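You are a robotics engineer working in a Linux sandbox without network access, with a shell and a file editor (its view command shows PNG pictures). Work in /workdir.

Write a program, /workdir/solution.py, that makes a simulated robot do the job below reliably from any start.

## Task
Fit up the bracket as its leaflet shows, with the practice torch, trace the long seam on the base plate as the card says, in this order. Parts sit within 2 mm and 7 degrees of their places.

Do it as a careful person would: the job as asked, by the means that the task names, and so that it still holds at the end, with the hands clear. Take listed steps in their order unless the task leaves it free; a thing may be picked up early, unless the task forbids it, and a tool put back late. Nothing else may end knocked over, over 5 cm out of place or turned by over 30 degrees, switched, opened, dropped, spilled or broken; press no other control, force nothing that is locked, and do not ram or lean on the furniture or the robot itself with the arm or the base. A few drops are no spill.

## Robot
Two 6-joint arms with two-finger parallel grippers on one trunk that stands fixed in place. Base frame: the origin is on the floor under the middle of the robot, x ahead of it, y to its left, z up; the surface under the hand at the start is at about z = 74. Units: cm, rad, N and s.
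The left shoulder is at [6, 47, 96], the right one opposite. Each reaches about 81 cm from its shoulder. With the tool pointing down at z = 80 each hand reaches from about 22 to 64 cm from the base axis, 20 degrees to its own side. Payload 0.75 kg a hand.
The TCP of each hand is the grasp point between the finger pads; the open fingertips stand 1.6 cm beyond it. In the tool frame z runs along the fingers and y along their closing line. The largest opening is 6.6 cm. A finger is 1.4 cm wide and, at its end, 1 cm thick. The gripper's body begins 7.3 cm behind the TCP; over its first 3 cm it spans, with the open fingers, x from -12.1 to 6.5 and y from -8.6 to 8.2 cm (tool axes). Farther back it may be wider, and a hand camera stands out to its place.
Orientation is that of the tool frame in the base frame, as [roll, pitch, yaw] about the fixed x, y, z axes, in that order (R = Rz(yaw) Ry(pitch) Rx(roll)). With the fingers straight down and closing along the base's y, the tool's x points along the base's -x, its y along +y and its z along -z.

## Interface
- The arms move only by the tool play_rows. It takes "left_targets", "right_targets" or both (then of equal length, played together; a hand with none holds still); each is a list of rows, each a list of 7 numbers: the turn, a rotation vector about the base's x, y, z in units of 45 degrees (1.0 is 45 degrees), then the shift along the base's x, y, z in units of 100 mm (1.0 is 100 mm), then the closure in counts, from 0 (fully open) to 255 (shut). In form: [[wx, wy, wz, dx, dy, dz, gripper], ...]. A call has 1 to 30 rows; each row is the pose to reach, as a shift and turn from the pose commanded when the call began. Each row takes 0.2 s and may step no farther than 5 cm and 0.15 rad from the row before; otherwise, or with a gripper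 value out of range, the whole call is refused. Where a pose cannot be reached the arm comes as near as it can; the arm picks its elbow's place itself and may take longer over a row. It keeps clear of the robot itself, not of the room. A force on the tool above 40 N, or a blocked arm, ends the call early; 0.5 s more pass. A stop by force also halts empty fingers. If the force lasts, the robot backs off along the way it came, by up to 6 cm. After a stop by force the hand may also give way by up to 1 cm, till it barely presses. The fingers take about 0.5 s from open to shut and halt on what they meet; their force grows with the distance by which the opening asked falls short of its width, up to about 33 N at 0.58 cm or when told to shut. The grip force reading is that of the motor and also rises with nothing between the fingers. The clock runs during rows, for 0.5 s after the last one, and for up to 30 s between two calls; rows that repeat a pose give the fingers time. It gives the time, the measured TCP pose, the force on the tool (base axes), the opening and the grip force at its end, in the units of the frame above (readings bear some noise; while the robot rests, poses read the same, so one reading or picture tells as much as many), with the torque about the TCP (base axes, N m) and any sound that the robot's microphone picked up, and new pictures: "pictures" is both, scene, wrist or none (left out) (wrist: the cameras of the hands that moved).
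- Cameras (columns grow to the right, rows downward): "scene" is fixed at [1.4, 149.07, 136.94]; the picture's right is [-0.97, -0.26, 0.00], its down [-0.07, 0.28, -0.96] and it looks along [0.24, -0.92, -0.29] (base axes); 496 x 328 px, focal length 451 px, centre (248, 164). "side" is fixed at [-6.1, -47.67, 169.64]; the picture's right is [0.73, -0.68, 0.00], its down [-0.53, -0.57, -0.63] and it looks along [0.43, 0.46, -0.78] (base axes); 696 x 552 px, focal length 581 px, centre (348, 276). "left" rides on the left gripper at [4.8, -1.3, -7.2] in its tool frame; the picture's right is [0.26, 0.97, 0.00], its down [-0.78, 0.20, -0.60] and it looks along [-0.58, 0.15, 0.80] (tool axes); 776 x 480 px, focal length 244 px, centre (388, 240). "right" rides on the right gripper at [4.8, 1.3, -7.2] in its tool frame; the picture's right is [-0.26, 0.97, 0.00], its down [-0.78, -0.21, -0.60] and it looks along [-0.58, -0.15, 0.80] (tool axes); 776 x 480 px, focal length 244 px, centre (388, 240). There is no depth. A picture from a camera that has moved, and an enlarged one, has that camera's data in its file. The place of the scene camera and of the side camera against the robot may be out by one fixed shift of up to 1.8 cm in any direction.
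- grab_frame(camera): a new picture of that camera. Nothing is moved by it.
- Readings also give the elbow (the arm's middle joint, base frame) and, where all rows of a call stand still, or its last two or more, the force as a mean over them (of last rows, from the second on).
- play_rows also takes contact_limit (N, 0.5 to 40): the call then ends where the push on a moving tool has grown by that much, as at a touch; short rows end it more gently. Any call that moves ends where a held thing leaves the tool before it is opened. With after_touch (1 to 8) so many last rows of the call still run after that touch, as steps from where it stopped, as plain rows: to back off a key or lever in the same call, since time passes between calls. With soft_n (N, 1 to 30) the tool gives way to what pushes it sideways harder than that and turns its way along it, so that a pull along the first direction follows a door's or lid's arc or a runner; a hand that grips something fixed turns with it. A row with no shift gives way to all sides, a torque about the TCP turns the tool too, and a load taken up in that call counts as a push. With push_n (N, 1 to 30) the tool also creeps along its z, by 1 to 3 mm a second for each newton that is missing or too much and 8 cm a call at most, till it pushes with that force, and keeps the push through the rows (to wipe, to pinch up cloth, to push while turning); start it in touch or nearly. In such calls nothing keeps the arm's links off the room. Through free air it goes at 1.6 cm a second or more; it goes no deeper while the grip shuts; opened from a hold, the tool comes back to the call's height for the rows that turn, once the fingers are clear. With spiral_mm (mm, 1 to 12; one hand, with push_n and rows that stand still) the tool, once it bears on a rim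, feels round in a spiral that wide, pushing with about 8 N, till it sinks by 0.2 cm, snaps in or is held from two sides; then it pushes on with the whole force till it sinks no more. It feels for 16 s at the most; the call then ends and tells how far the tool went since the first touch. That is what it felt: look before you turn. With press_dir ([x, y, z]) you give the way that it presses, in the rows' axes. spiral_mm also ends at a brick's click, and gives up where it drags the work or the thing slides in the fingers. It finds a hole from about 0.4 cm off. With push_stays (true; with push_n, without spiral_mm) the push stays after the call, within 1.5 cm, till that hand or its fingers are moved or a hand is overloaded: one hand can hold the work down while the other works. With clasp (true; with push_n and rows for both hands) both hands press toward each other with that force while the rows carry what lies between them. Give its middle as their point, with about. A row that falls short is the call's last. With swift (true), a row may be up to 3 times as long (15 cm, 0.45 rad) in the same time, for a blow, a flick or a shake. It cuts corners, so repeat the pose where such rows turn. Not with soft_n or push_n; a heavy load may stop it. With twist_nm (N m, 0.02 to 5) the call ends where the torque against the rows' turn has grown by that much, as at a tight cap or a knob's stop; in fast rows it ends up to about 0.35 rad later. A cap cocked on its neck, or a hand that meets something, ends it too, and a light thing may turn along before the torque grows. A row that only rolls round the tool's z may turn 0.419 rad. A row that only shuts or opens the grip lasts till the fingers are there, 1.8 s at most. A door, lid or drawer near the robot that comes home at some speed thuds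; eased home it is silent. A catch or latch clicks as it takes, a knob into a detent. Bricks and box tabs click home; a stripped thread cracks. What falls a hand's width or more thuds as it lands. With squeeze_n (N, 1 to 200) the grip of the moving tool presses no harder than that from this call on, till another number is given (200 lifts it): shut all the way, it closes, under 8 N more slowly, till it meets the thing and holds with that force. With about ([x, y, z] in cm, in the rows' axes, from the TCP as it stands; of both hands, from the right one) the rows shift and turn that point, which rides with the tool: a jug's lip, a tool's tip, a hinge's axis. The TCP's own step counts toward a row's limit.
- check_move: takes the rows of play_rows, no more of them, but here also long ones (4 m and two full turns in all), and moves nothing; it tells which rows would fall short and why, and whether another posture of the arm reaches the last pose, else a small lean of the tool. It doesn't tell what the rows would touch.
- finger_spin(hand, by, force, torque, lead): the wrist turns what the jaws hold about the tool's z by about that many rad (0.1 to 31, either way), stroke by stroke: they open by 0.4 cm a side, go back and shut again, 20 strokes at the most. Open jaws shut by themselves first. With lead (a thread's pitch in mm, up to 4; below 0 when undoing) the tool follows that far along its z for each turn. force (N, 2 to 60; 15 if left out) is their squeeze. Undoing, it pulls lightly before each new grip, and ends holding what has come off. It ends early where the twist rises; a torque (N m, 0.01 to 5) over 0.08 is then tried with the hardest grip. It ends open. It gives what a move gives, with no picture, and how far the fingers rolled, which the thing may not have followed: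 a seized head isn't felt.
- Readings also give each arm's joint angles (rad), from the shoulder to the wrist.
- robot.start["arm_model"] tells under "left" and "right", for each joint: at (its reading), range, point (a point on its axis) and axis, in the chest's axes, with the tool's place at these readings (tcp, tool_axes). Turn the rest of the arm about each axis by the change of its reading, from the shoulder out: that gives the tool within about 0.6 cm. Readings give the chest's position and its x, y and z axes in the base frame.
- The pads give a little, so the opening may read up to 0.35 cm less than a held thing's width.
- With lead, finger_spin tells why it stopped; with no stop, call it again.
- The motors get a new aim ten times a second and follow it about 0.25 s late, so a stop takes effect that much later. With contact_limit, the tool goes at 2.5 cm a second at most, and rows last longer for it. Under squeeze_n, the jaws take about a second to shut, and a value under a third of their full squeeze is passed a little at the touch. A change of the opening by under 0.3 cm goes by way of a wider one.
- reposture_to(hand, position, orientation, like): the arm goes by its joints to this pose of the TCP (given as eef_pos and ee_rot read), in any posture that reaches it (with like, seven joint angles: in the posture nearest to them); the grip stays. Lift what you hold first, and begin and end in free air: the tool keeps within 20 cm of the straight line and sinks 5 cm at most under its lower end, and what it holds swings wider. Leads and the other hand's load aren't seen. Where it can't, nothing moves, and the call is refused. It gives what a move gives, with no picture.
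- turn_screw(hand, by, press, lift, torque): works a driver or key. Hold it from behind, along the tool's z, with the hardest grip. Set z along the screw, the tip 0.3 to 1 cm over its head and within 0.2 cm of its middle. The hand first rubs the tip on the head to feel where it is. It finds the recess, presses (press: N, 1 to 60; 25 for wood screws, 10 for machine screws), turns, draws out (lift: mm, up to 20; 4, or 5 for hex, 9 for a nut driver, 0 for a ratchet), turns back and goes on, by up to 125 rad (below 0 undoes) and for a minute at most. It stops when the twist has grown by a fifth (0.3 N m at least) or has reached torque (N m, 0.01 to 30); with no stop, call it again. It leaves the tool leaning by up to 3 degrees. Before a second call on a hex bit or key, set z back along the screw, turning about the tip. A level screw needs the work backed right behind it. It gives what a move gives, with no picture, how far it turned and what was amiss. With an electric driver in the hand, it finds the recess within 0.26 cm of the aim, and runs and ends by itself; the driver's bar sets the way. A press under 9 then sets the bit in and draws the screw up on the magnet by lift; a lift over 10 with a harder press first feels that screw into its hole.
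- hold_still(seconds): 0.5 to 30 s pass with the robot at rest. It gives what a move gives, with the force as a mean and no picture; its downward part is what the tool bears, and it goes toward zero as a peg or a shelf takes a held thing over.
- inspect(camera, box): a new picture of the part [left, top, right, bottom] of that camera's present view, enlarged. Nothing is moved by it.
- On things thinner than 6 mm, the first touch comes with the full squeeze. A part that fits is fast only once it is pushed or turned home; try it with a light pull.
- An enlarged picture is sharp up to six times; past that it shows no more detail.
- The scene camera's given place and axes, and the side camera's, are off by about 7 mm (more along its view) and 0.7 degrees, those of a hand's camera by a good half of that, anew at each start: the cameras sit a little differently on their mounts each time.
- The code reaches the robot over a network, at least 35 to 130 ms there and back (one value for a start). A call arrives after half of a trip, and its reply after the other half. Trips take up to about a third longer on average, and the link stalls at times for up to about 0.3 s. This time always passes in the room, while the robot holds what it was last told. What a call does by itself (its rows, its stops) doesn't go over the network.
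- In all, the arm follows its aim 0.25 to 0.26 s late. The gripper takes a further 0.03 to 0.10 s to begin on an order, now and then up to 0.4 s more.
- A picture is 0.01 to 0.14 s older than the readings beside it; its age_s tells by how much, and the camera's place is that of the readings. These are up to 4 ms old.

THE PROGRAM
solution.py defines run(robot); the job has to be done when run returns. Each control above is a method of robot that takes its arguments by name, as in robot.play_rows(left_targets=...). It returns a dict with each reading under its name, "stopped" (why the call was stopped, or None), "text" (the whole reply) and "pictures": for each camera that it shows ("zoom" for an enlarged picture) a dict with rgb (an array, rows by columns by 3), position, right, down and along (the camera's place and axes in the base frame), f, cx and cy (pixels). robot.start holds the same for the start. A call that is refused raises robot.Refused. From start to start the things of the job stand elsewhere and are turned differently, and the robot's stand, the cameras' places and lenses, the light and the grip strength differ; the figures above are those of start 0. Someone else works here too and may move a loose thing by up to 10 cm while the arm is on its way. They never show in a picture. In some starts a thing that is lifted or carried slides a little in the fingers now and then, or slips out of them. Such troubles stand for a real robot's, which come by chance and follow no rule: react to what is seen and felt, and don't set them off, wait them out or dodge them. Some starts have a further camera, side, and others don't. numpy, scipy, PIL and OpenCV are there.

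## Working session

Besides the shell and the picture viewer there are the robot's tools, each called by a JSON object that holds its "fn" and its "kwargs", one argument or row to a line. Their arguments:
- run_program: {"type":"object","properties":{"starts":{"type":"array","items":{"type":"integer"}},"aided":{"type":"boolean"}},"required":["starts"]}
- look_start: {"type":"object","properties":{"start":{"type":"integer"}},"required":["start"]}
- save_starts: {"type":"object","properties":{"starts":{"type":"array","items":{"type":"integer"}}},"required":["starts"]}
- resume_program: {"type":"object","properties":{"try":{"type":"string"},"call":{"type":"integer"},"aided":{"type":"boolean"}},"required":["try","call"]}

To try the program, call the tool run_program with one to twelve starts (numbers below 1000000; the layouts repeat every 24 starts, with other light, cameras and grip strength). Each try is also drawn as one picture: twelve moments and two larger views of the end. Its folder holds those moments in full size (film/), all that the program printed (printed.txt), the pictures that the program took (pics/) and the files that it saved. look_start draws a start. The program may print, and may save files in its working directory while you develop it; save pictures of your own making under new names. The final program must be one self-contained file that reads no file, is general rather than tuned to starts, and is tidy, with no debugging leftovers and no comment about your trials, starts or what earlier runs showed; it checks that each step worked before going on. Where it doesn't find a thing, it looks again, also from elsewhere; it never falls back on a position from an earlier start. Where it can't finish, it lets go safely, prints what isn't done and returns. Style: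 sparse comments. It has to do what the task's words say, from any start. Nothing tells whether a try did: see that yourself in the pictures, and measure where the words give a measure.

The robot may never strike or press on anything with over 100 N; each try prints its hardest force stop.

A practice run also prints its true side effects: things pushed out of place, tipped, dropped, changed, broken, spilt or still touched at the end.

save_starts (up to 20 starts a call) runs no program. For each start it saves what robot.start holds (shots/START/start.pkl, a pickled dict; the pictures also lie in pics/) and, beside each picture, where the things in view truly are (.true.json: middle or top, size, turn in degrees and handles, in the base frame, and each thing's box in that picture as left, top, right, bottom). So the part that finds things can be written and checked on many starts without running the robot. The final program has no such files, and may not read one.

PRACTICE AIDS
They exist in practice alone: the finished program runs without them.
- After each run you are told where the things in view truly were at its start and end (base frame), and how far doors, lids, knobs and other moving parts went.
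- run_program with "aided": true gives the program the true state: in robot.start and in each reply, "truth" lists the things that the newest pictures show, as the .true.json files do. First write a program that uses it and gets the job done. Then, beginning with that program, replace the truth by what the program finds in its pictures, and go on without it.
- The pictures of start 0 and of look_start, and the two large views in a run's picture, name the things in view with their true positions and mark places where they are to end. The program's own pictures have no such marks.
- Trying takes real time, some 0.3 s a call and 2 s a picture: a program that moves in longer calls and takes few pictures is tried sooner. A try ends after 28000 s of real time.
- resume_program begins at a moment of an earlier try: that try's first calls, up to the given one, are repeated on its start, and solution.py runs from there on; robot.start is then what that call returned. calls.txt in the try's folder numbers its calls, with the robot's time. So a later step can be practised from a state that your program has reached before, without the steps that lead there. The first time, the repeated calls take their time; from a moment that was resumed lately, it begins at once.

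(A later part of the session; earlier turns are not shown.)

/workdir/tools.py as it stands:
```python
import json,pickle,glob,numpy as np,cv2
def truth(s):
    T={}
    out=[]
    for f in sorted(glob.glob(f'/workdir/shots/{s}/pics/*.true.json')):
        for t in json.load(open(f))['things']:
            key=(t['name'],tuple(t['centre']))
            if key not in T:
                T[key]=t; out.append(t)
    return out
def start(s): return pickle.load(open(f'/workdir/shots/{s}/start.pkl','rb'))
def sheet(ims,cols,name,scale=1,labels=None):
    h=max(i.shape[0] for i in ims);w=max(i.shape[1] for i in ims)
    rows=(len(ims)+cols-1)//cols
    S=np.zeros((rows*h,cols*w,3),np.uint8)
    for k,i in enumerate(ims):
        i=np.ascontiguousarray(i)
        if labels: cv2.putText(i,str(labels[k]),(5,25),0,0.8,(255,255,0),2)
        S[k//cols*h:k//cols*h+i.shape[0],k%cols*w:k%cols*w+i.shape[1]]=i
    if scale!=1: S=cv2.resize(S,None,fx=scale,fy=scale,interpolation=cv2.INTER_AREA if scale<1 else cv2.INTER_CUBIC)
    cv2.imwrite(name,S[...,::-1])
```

View /tmp/side0.png

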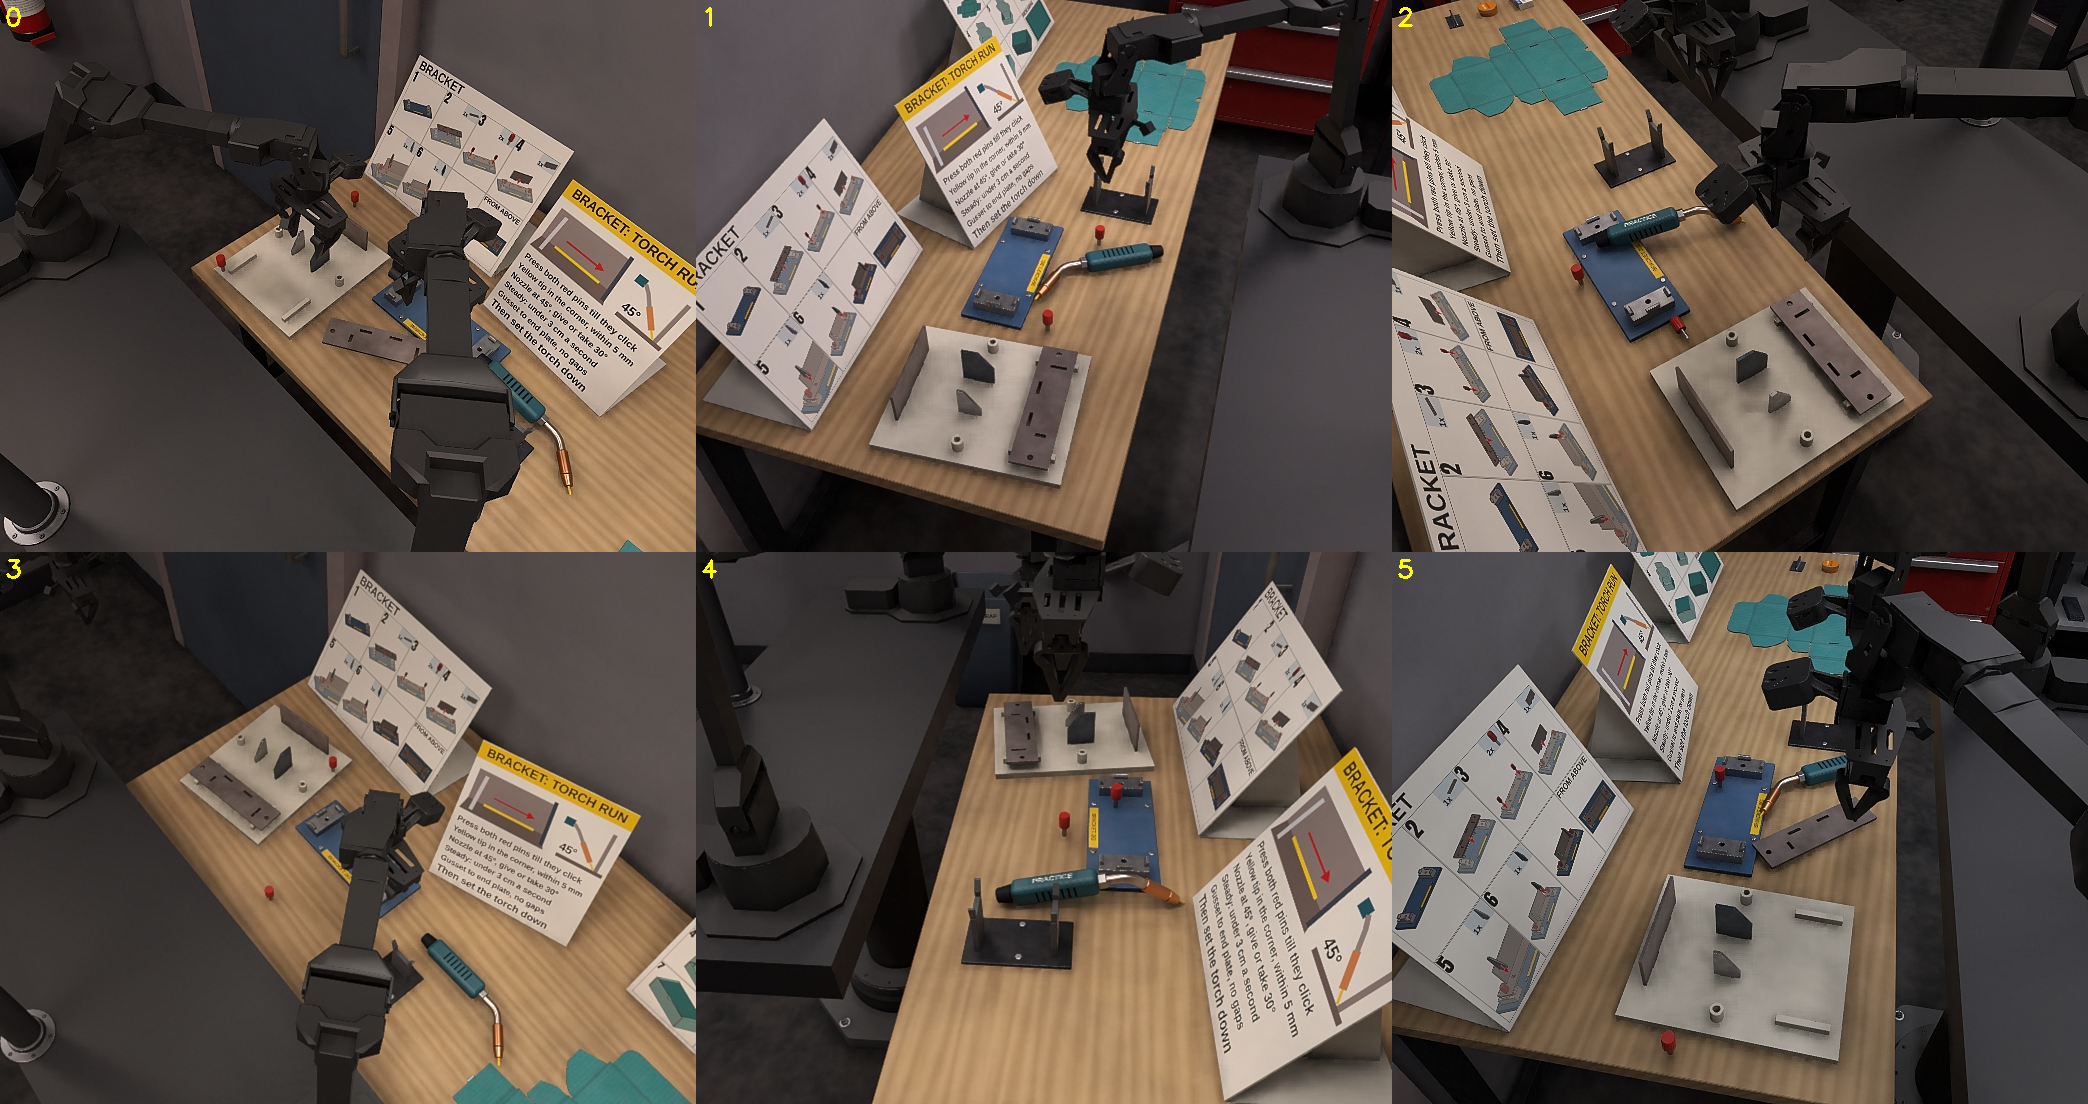

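View /tmp/side1.png

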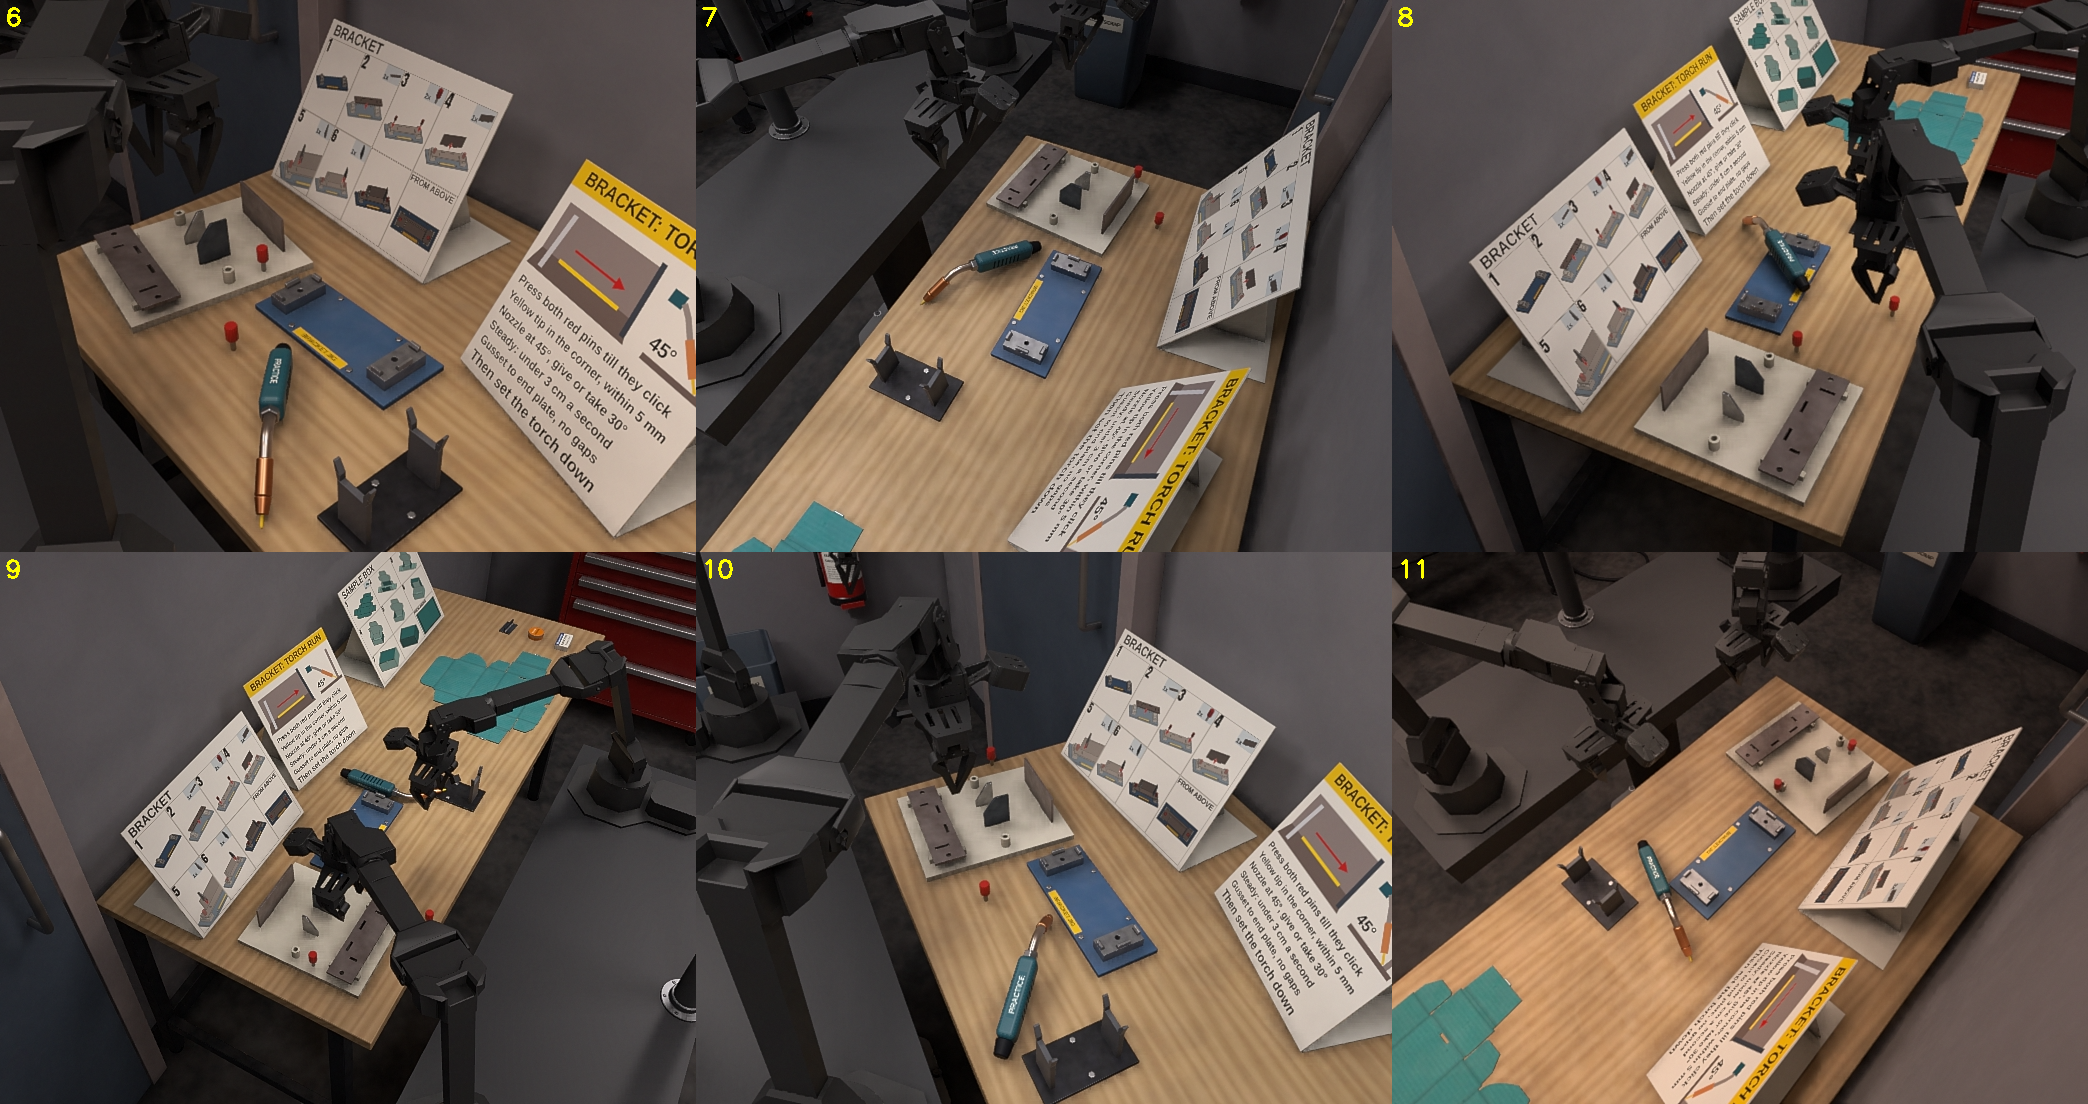

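View /tmp/side2.png

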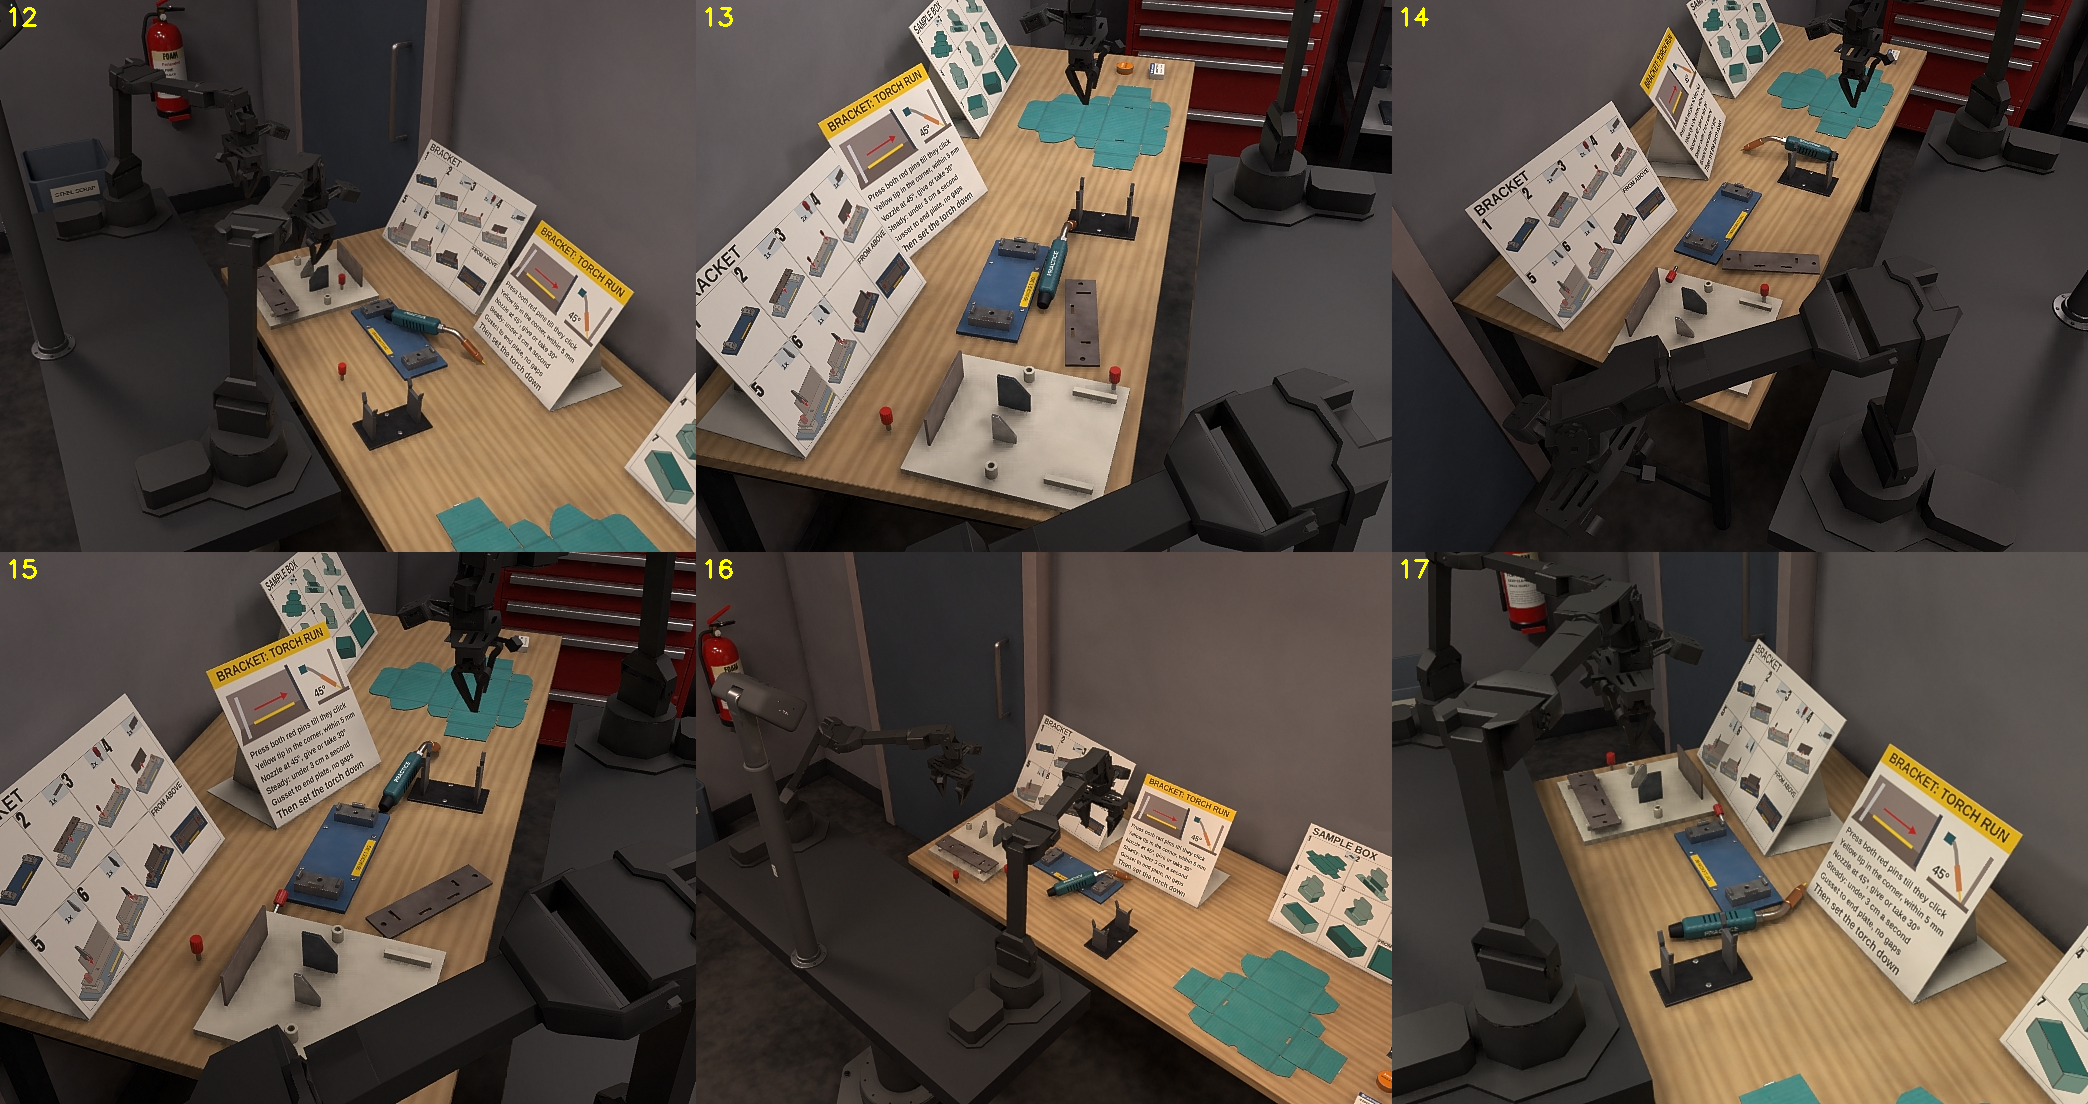

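View /tmp/side3.png

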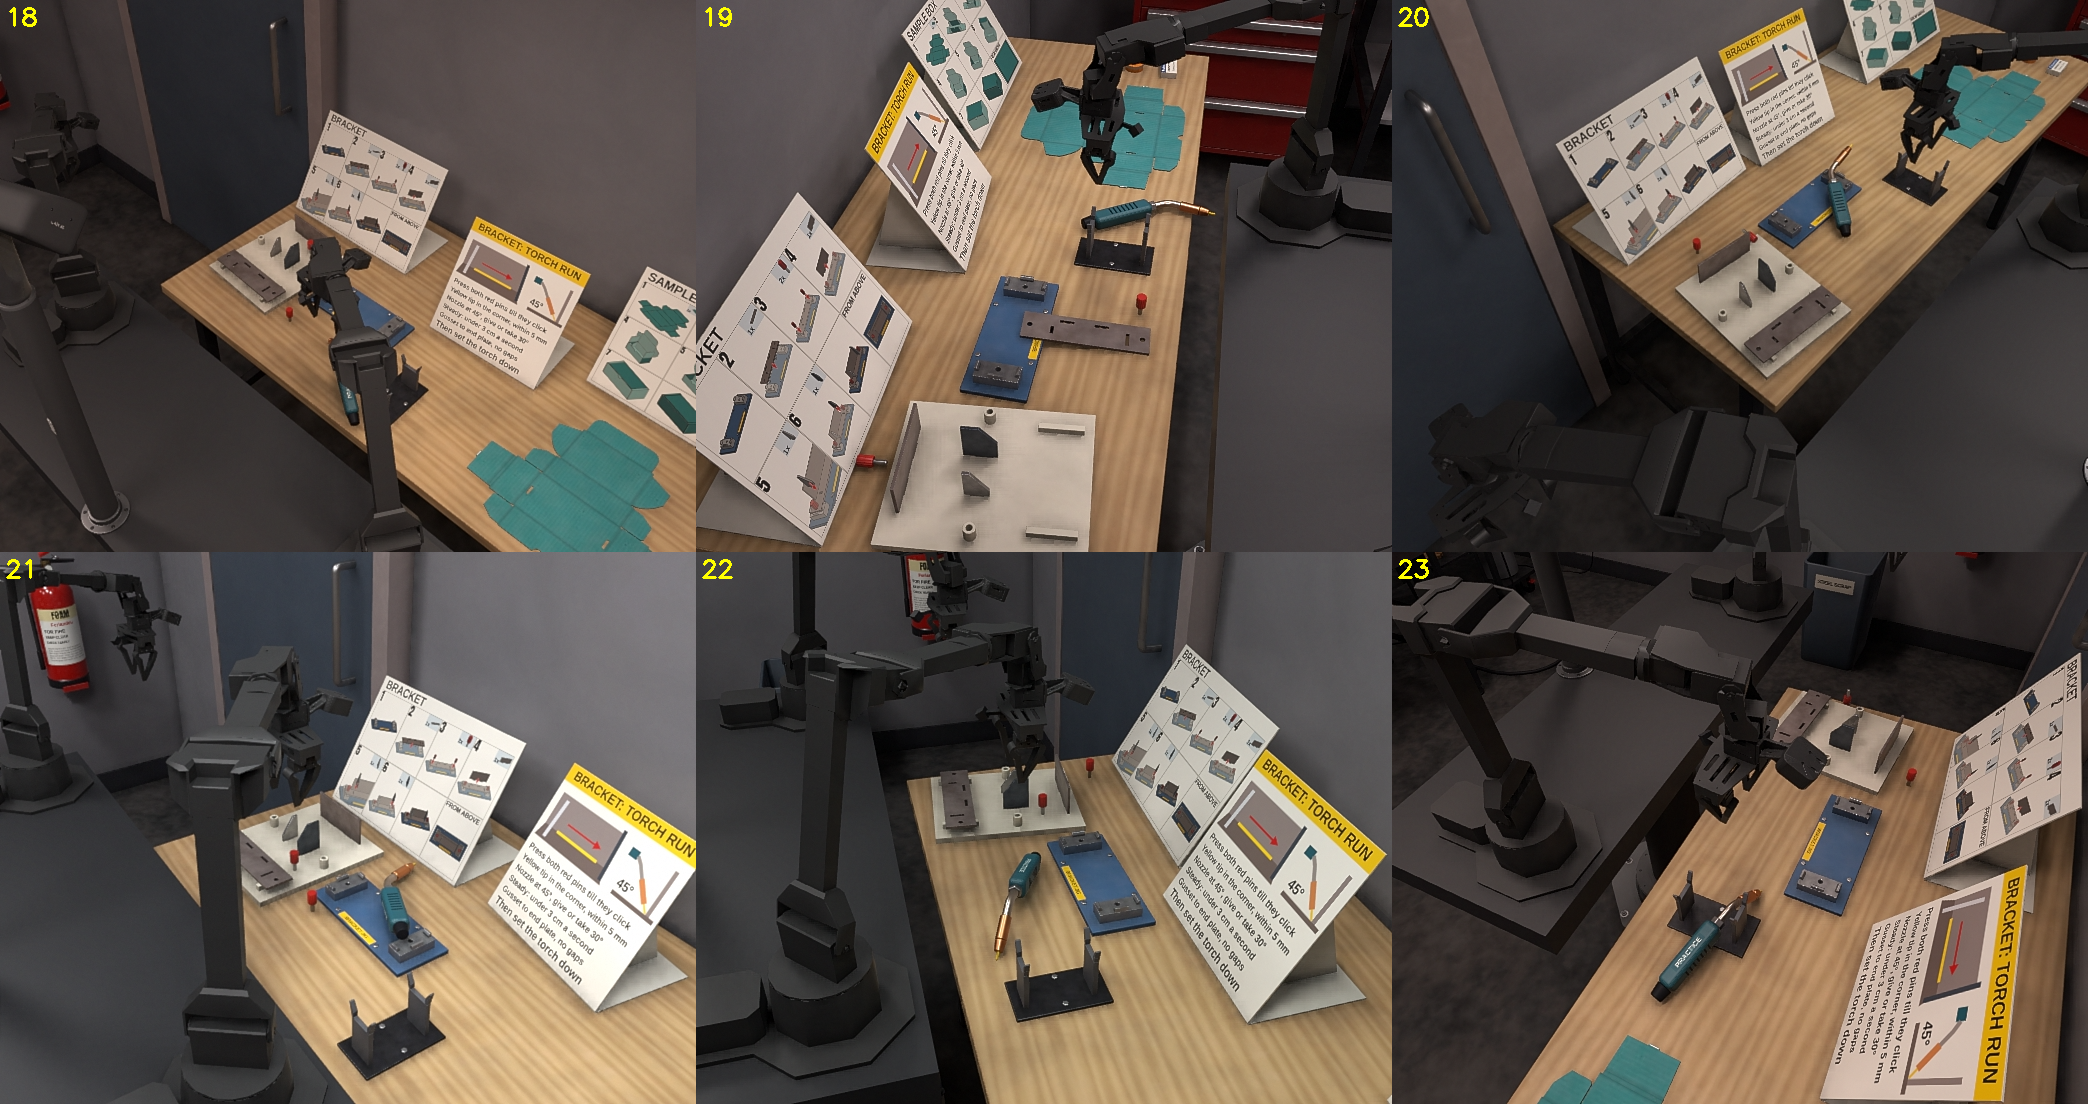

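```bash
cd /workdir; cat > solution.py <<'EOF'
import numpy as np, cv2, pickle
def run(robot):
    boxes={'leaf':[270,15,520,290],'leaf1':[300,40,420,130],'leaf2':[375,65,500,180],'leaf3':[275,105,380,205],'leaf4':[345,150,470,260],'card':[455,155,696,540],'jig':[250,265,450,415],'jigL':[262,268,335,320],'jigR':[358,335,435,395],'board':[60,195,320,330],'base':[90,220,190,315],'parts':[165,195,290,290],'torch':[230,335,320,535],'rest':[310,400,470,552],'pin':[210,312,255,358]}
    for k,b in boxes.items():
        r=robot.inspect(camera='side',box=b)
        p=r['pictures']['zoom']
        print(k,p['rgb'].shape,p['f'],p['cx'],p['cy'])
        cv2.imwrite(f'z_{k}.png',p['rgb'][...,::-1])
    print(r['text'])
    print(r.keys())
    print([a for a in dir(robot) if not a.startswith('_')])
EOF
```

```text
(no output)
```

{"fn": "run_program", "kwargs": {
  "starts": [6],
  "aided": true
}}

```text
start 6: the program ran to its end; ended at 2 s after 15 calls; force stops 0; side effects: none; picture: runs/003_start6/film.png
truly, at the start (base frame, cm): base plate middle [37.0, 12.3, 76.7], turned -99.0 degrees; web plate middle [58.3, 9.0, 77.9], turned -99.0 degrees; small gusset middle [48.4, 13.8, 77.5], turned -9.0 degrees; end plate middle [47.9, 7.4, 78.2], turned -9.0 degrees; red lock pin middle [51.8, -0.1, 77.4], turned 81.0 degrees; red lock pin middle [38.8, -10.8, 76.2], turned -171.0 degrees; practice torch middle [34.1, -26.2, 75.5], turned 138.0 degrees; cream parts board middle [46.4, 10.8, 75.7], turned -99.0 degrees
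truly, at the end (base frame, cm): base plate middle [37.0, 12.3, 76.7], turned -99.0 degrees; web plate middle [58.3, 9.0, 77.9], turned -99.0 degrees; small gusset middle [48.4, 13.8, 77.5], turned -9.0 degrees; end plate middle [47.9, 7.4, 78.2], turned -9.0 degrees; red lock pin middle [51.8, -0.1, 77.4], turned 81.0 degrees; red lock pin middle [38.8, -10.8, 76.2], turned -171.0 degrees; practice torch middle [34.1, -26.2, 75.5], turned 138.0 degrees; cream parts board middle [46.4, 10.8, 75.7], turned -99.0 degrees
leaf (552, 696, 3) 1522.1 253.7 523.9
leaf1 (552, 696, 3) 4398.2 278.4 1383.8
leaf2 (552, 696, 3) 3639.9 -81.6 1012.8
leaf3 (552, 696, 3) 4185.8 461.2 943.9
leaf4 (552, 696, 3) 3805.3 49.4 632.3
card (552, 696, 3) 1087.2 197.0 173.5
jig (552, 696, 3) 2638.9 341.0 53.3
jigL (552, 696, 3) 7229.9 819.9 104.4
jigR (552, 696, 3) 6854.3 -90.4 -528.5
board (552, 696, 3) 2029.9 771.0 312.1
base (552, 696, 3) 4406.1 1556.6 325.4
parts (552, 696, 3) 4222.2 1018.9 462.5
torch (552, 696, 3) 2092.9 549.5 -162.8
rest (552, 696, 3) 2753.8 195.5 -450.3
pin (552, 696, 3) 9099.6 1734.0 -432.0
12.00 times; it has an f, cx and cy of its own
dict_keys(['stopped', 'text', '12.00 times; it has an f, cx and cy of its own', 'truth', 'pictures'])
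['Refused', 'start']
```

```bash
cd /workdir; ls runs/003_start6 runs/003_start6/*/ | head -70; cat runs/003_start6/calls.txt | head -5; python3 -c "
from tools import *
d='runs/003_start6/'
import os
def L(k):
    for p in (d+f'z_{k}.png',d+f'files/z_{k}.png',f'z_{k}.png'):
        if os.path.exists(p): return cv2.imread(p)[...,::-1]
sheet([L(k) for k in ['leaf1','leaf2','leaf3','leaf4','card','jig']],3,'/tmp/a.png')
sheet([L(k) for k in ['jigL','jigR','base','parts','torch','pin']],3,'/tmp/b.png')
"
```

```text
runs/003_start6:
calls.txt
film
film.png
pics
printed.txt
solution.py
z_base.png
z_board.png
z_card.png
z_jig.png
z_jigL.png
z_jigR.png
z_leaf.png
z_leaf1.png
z_leaf2.png
z_leaf3.png
z_leaf4.png
z_parts.png
z_pin.png
z_rest.png
z_torch.png

runs/003_start6/film/:
00_0s.png
01_0s.png
02_0s.png
03_0s.png
04_0s.png
05_0s.png
06_2s.png
07_2s.png
08_2s.png
09_2s.png
10_2s.png
11_2s.png

runs/003_start6/pics/:
000_left.json
000_left.png
000_right.json
000_right.png
000_scene.json
000_scene.png
000_side.json
000_side.png
001_zoom.json
001_zoom.png
002_zoom.json
002_zoom.png
003_zoom.json
003_zoom.png
004_zoom.json
004_zoom.png
005_zoom.json
005_zoom.png
006_zoom.json
006_zoom.png
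007_zoom.json
007_zoom.png
008_zoom.json
008_zoom.png
009_zoom.json
009_zoom.png
010_zoom.json
010_zoom.png
011_zoom.json
011_zoom.png
012_zoom.json
012_zoom.png
1 0.1 s inspect
2 0.2 s inspect
3 0.4 s inspect
4 0.6 s inspect
5 0.7 s inspect
```

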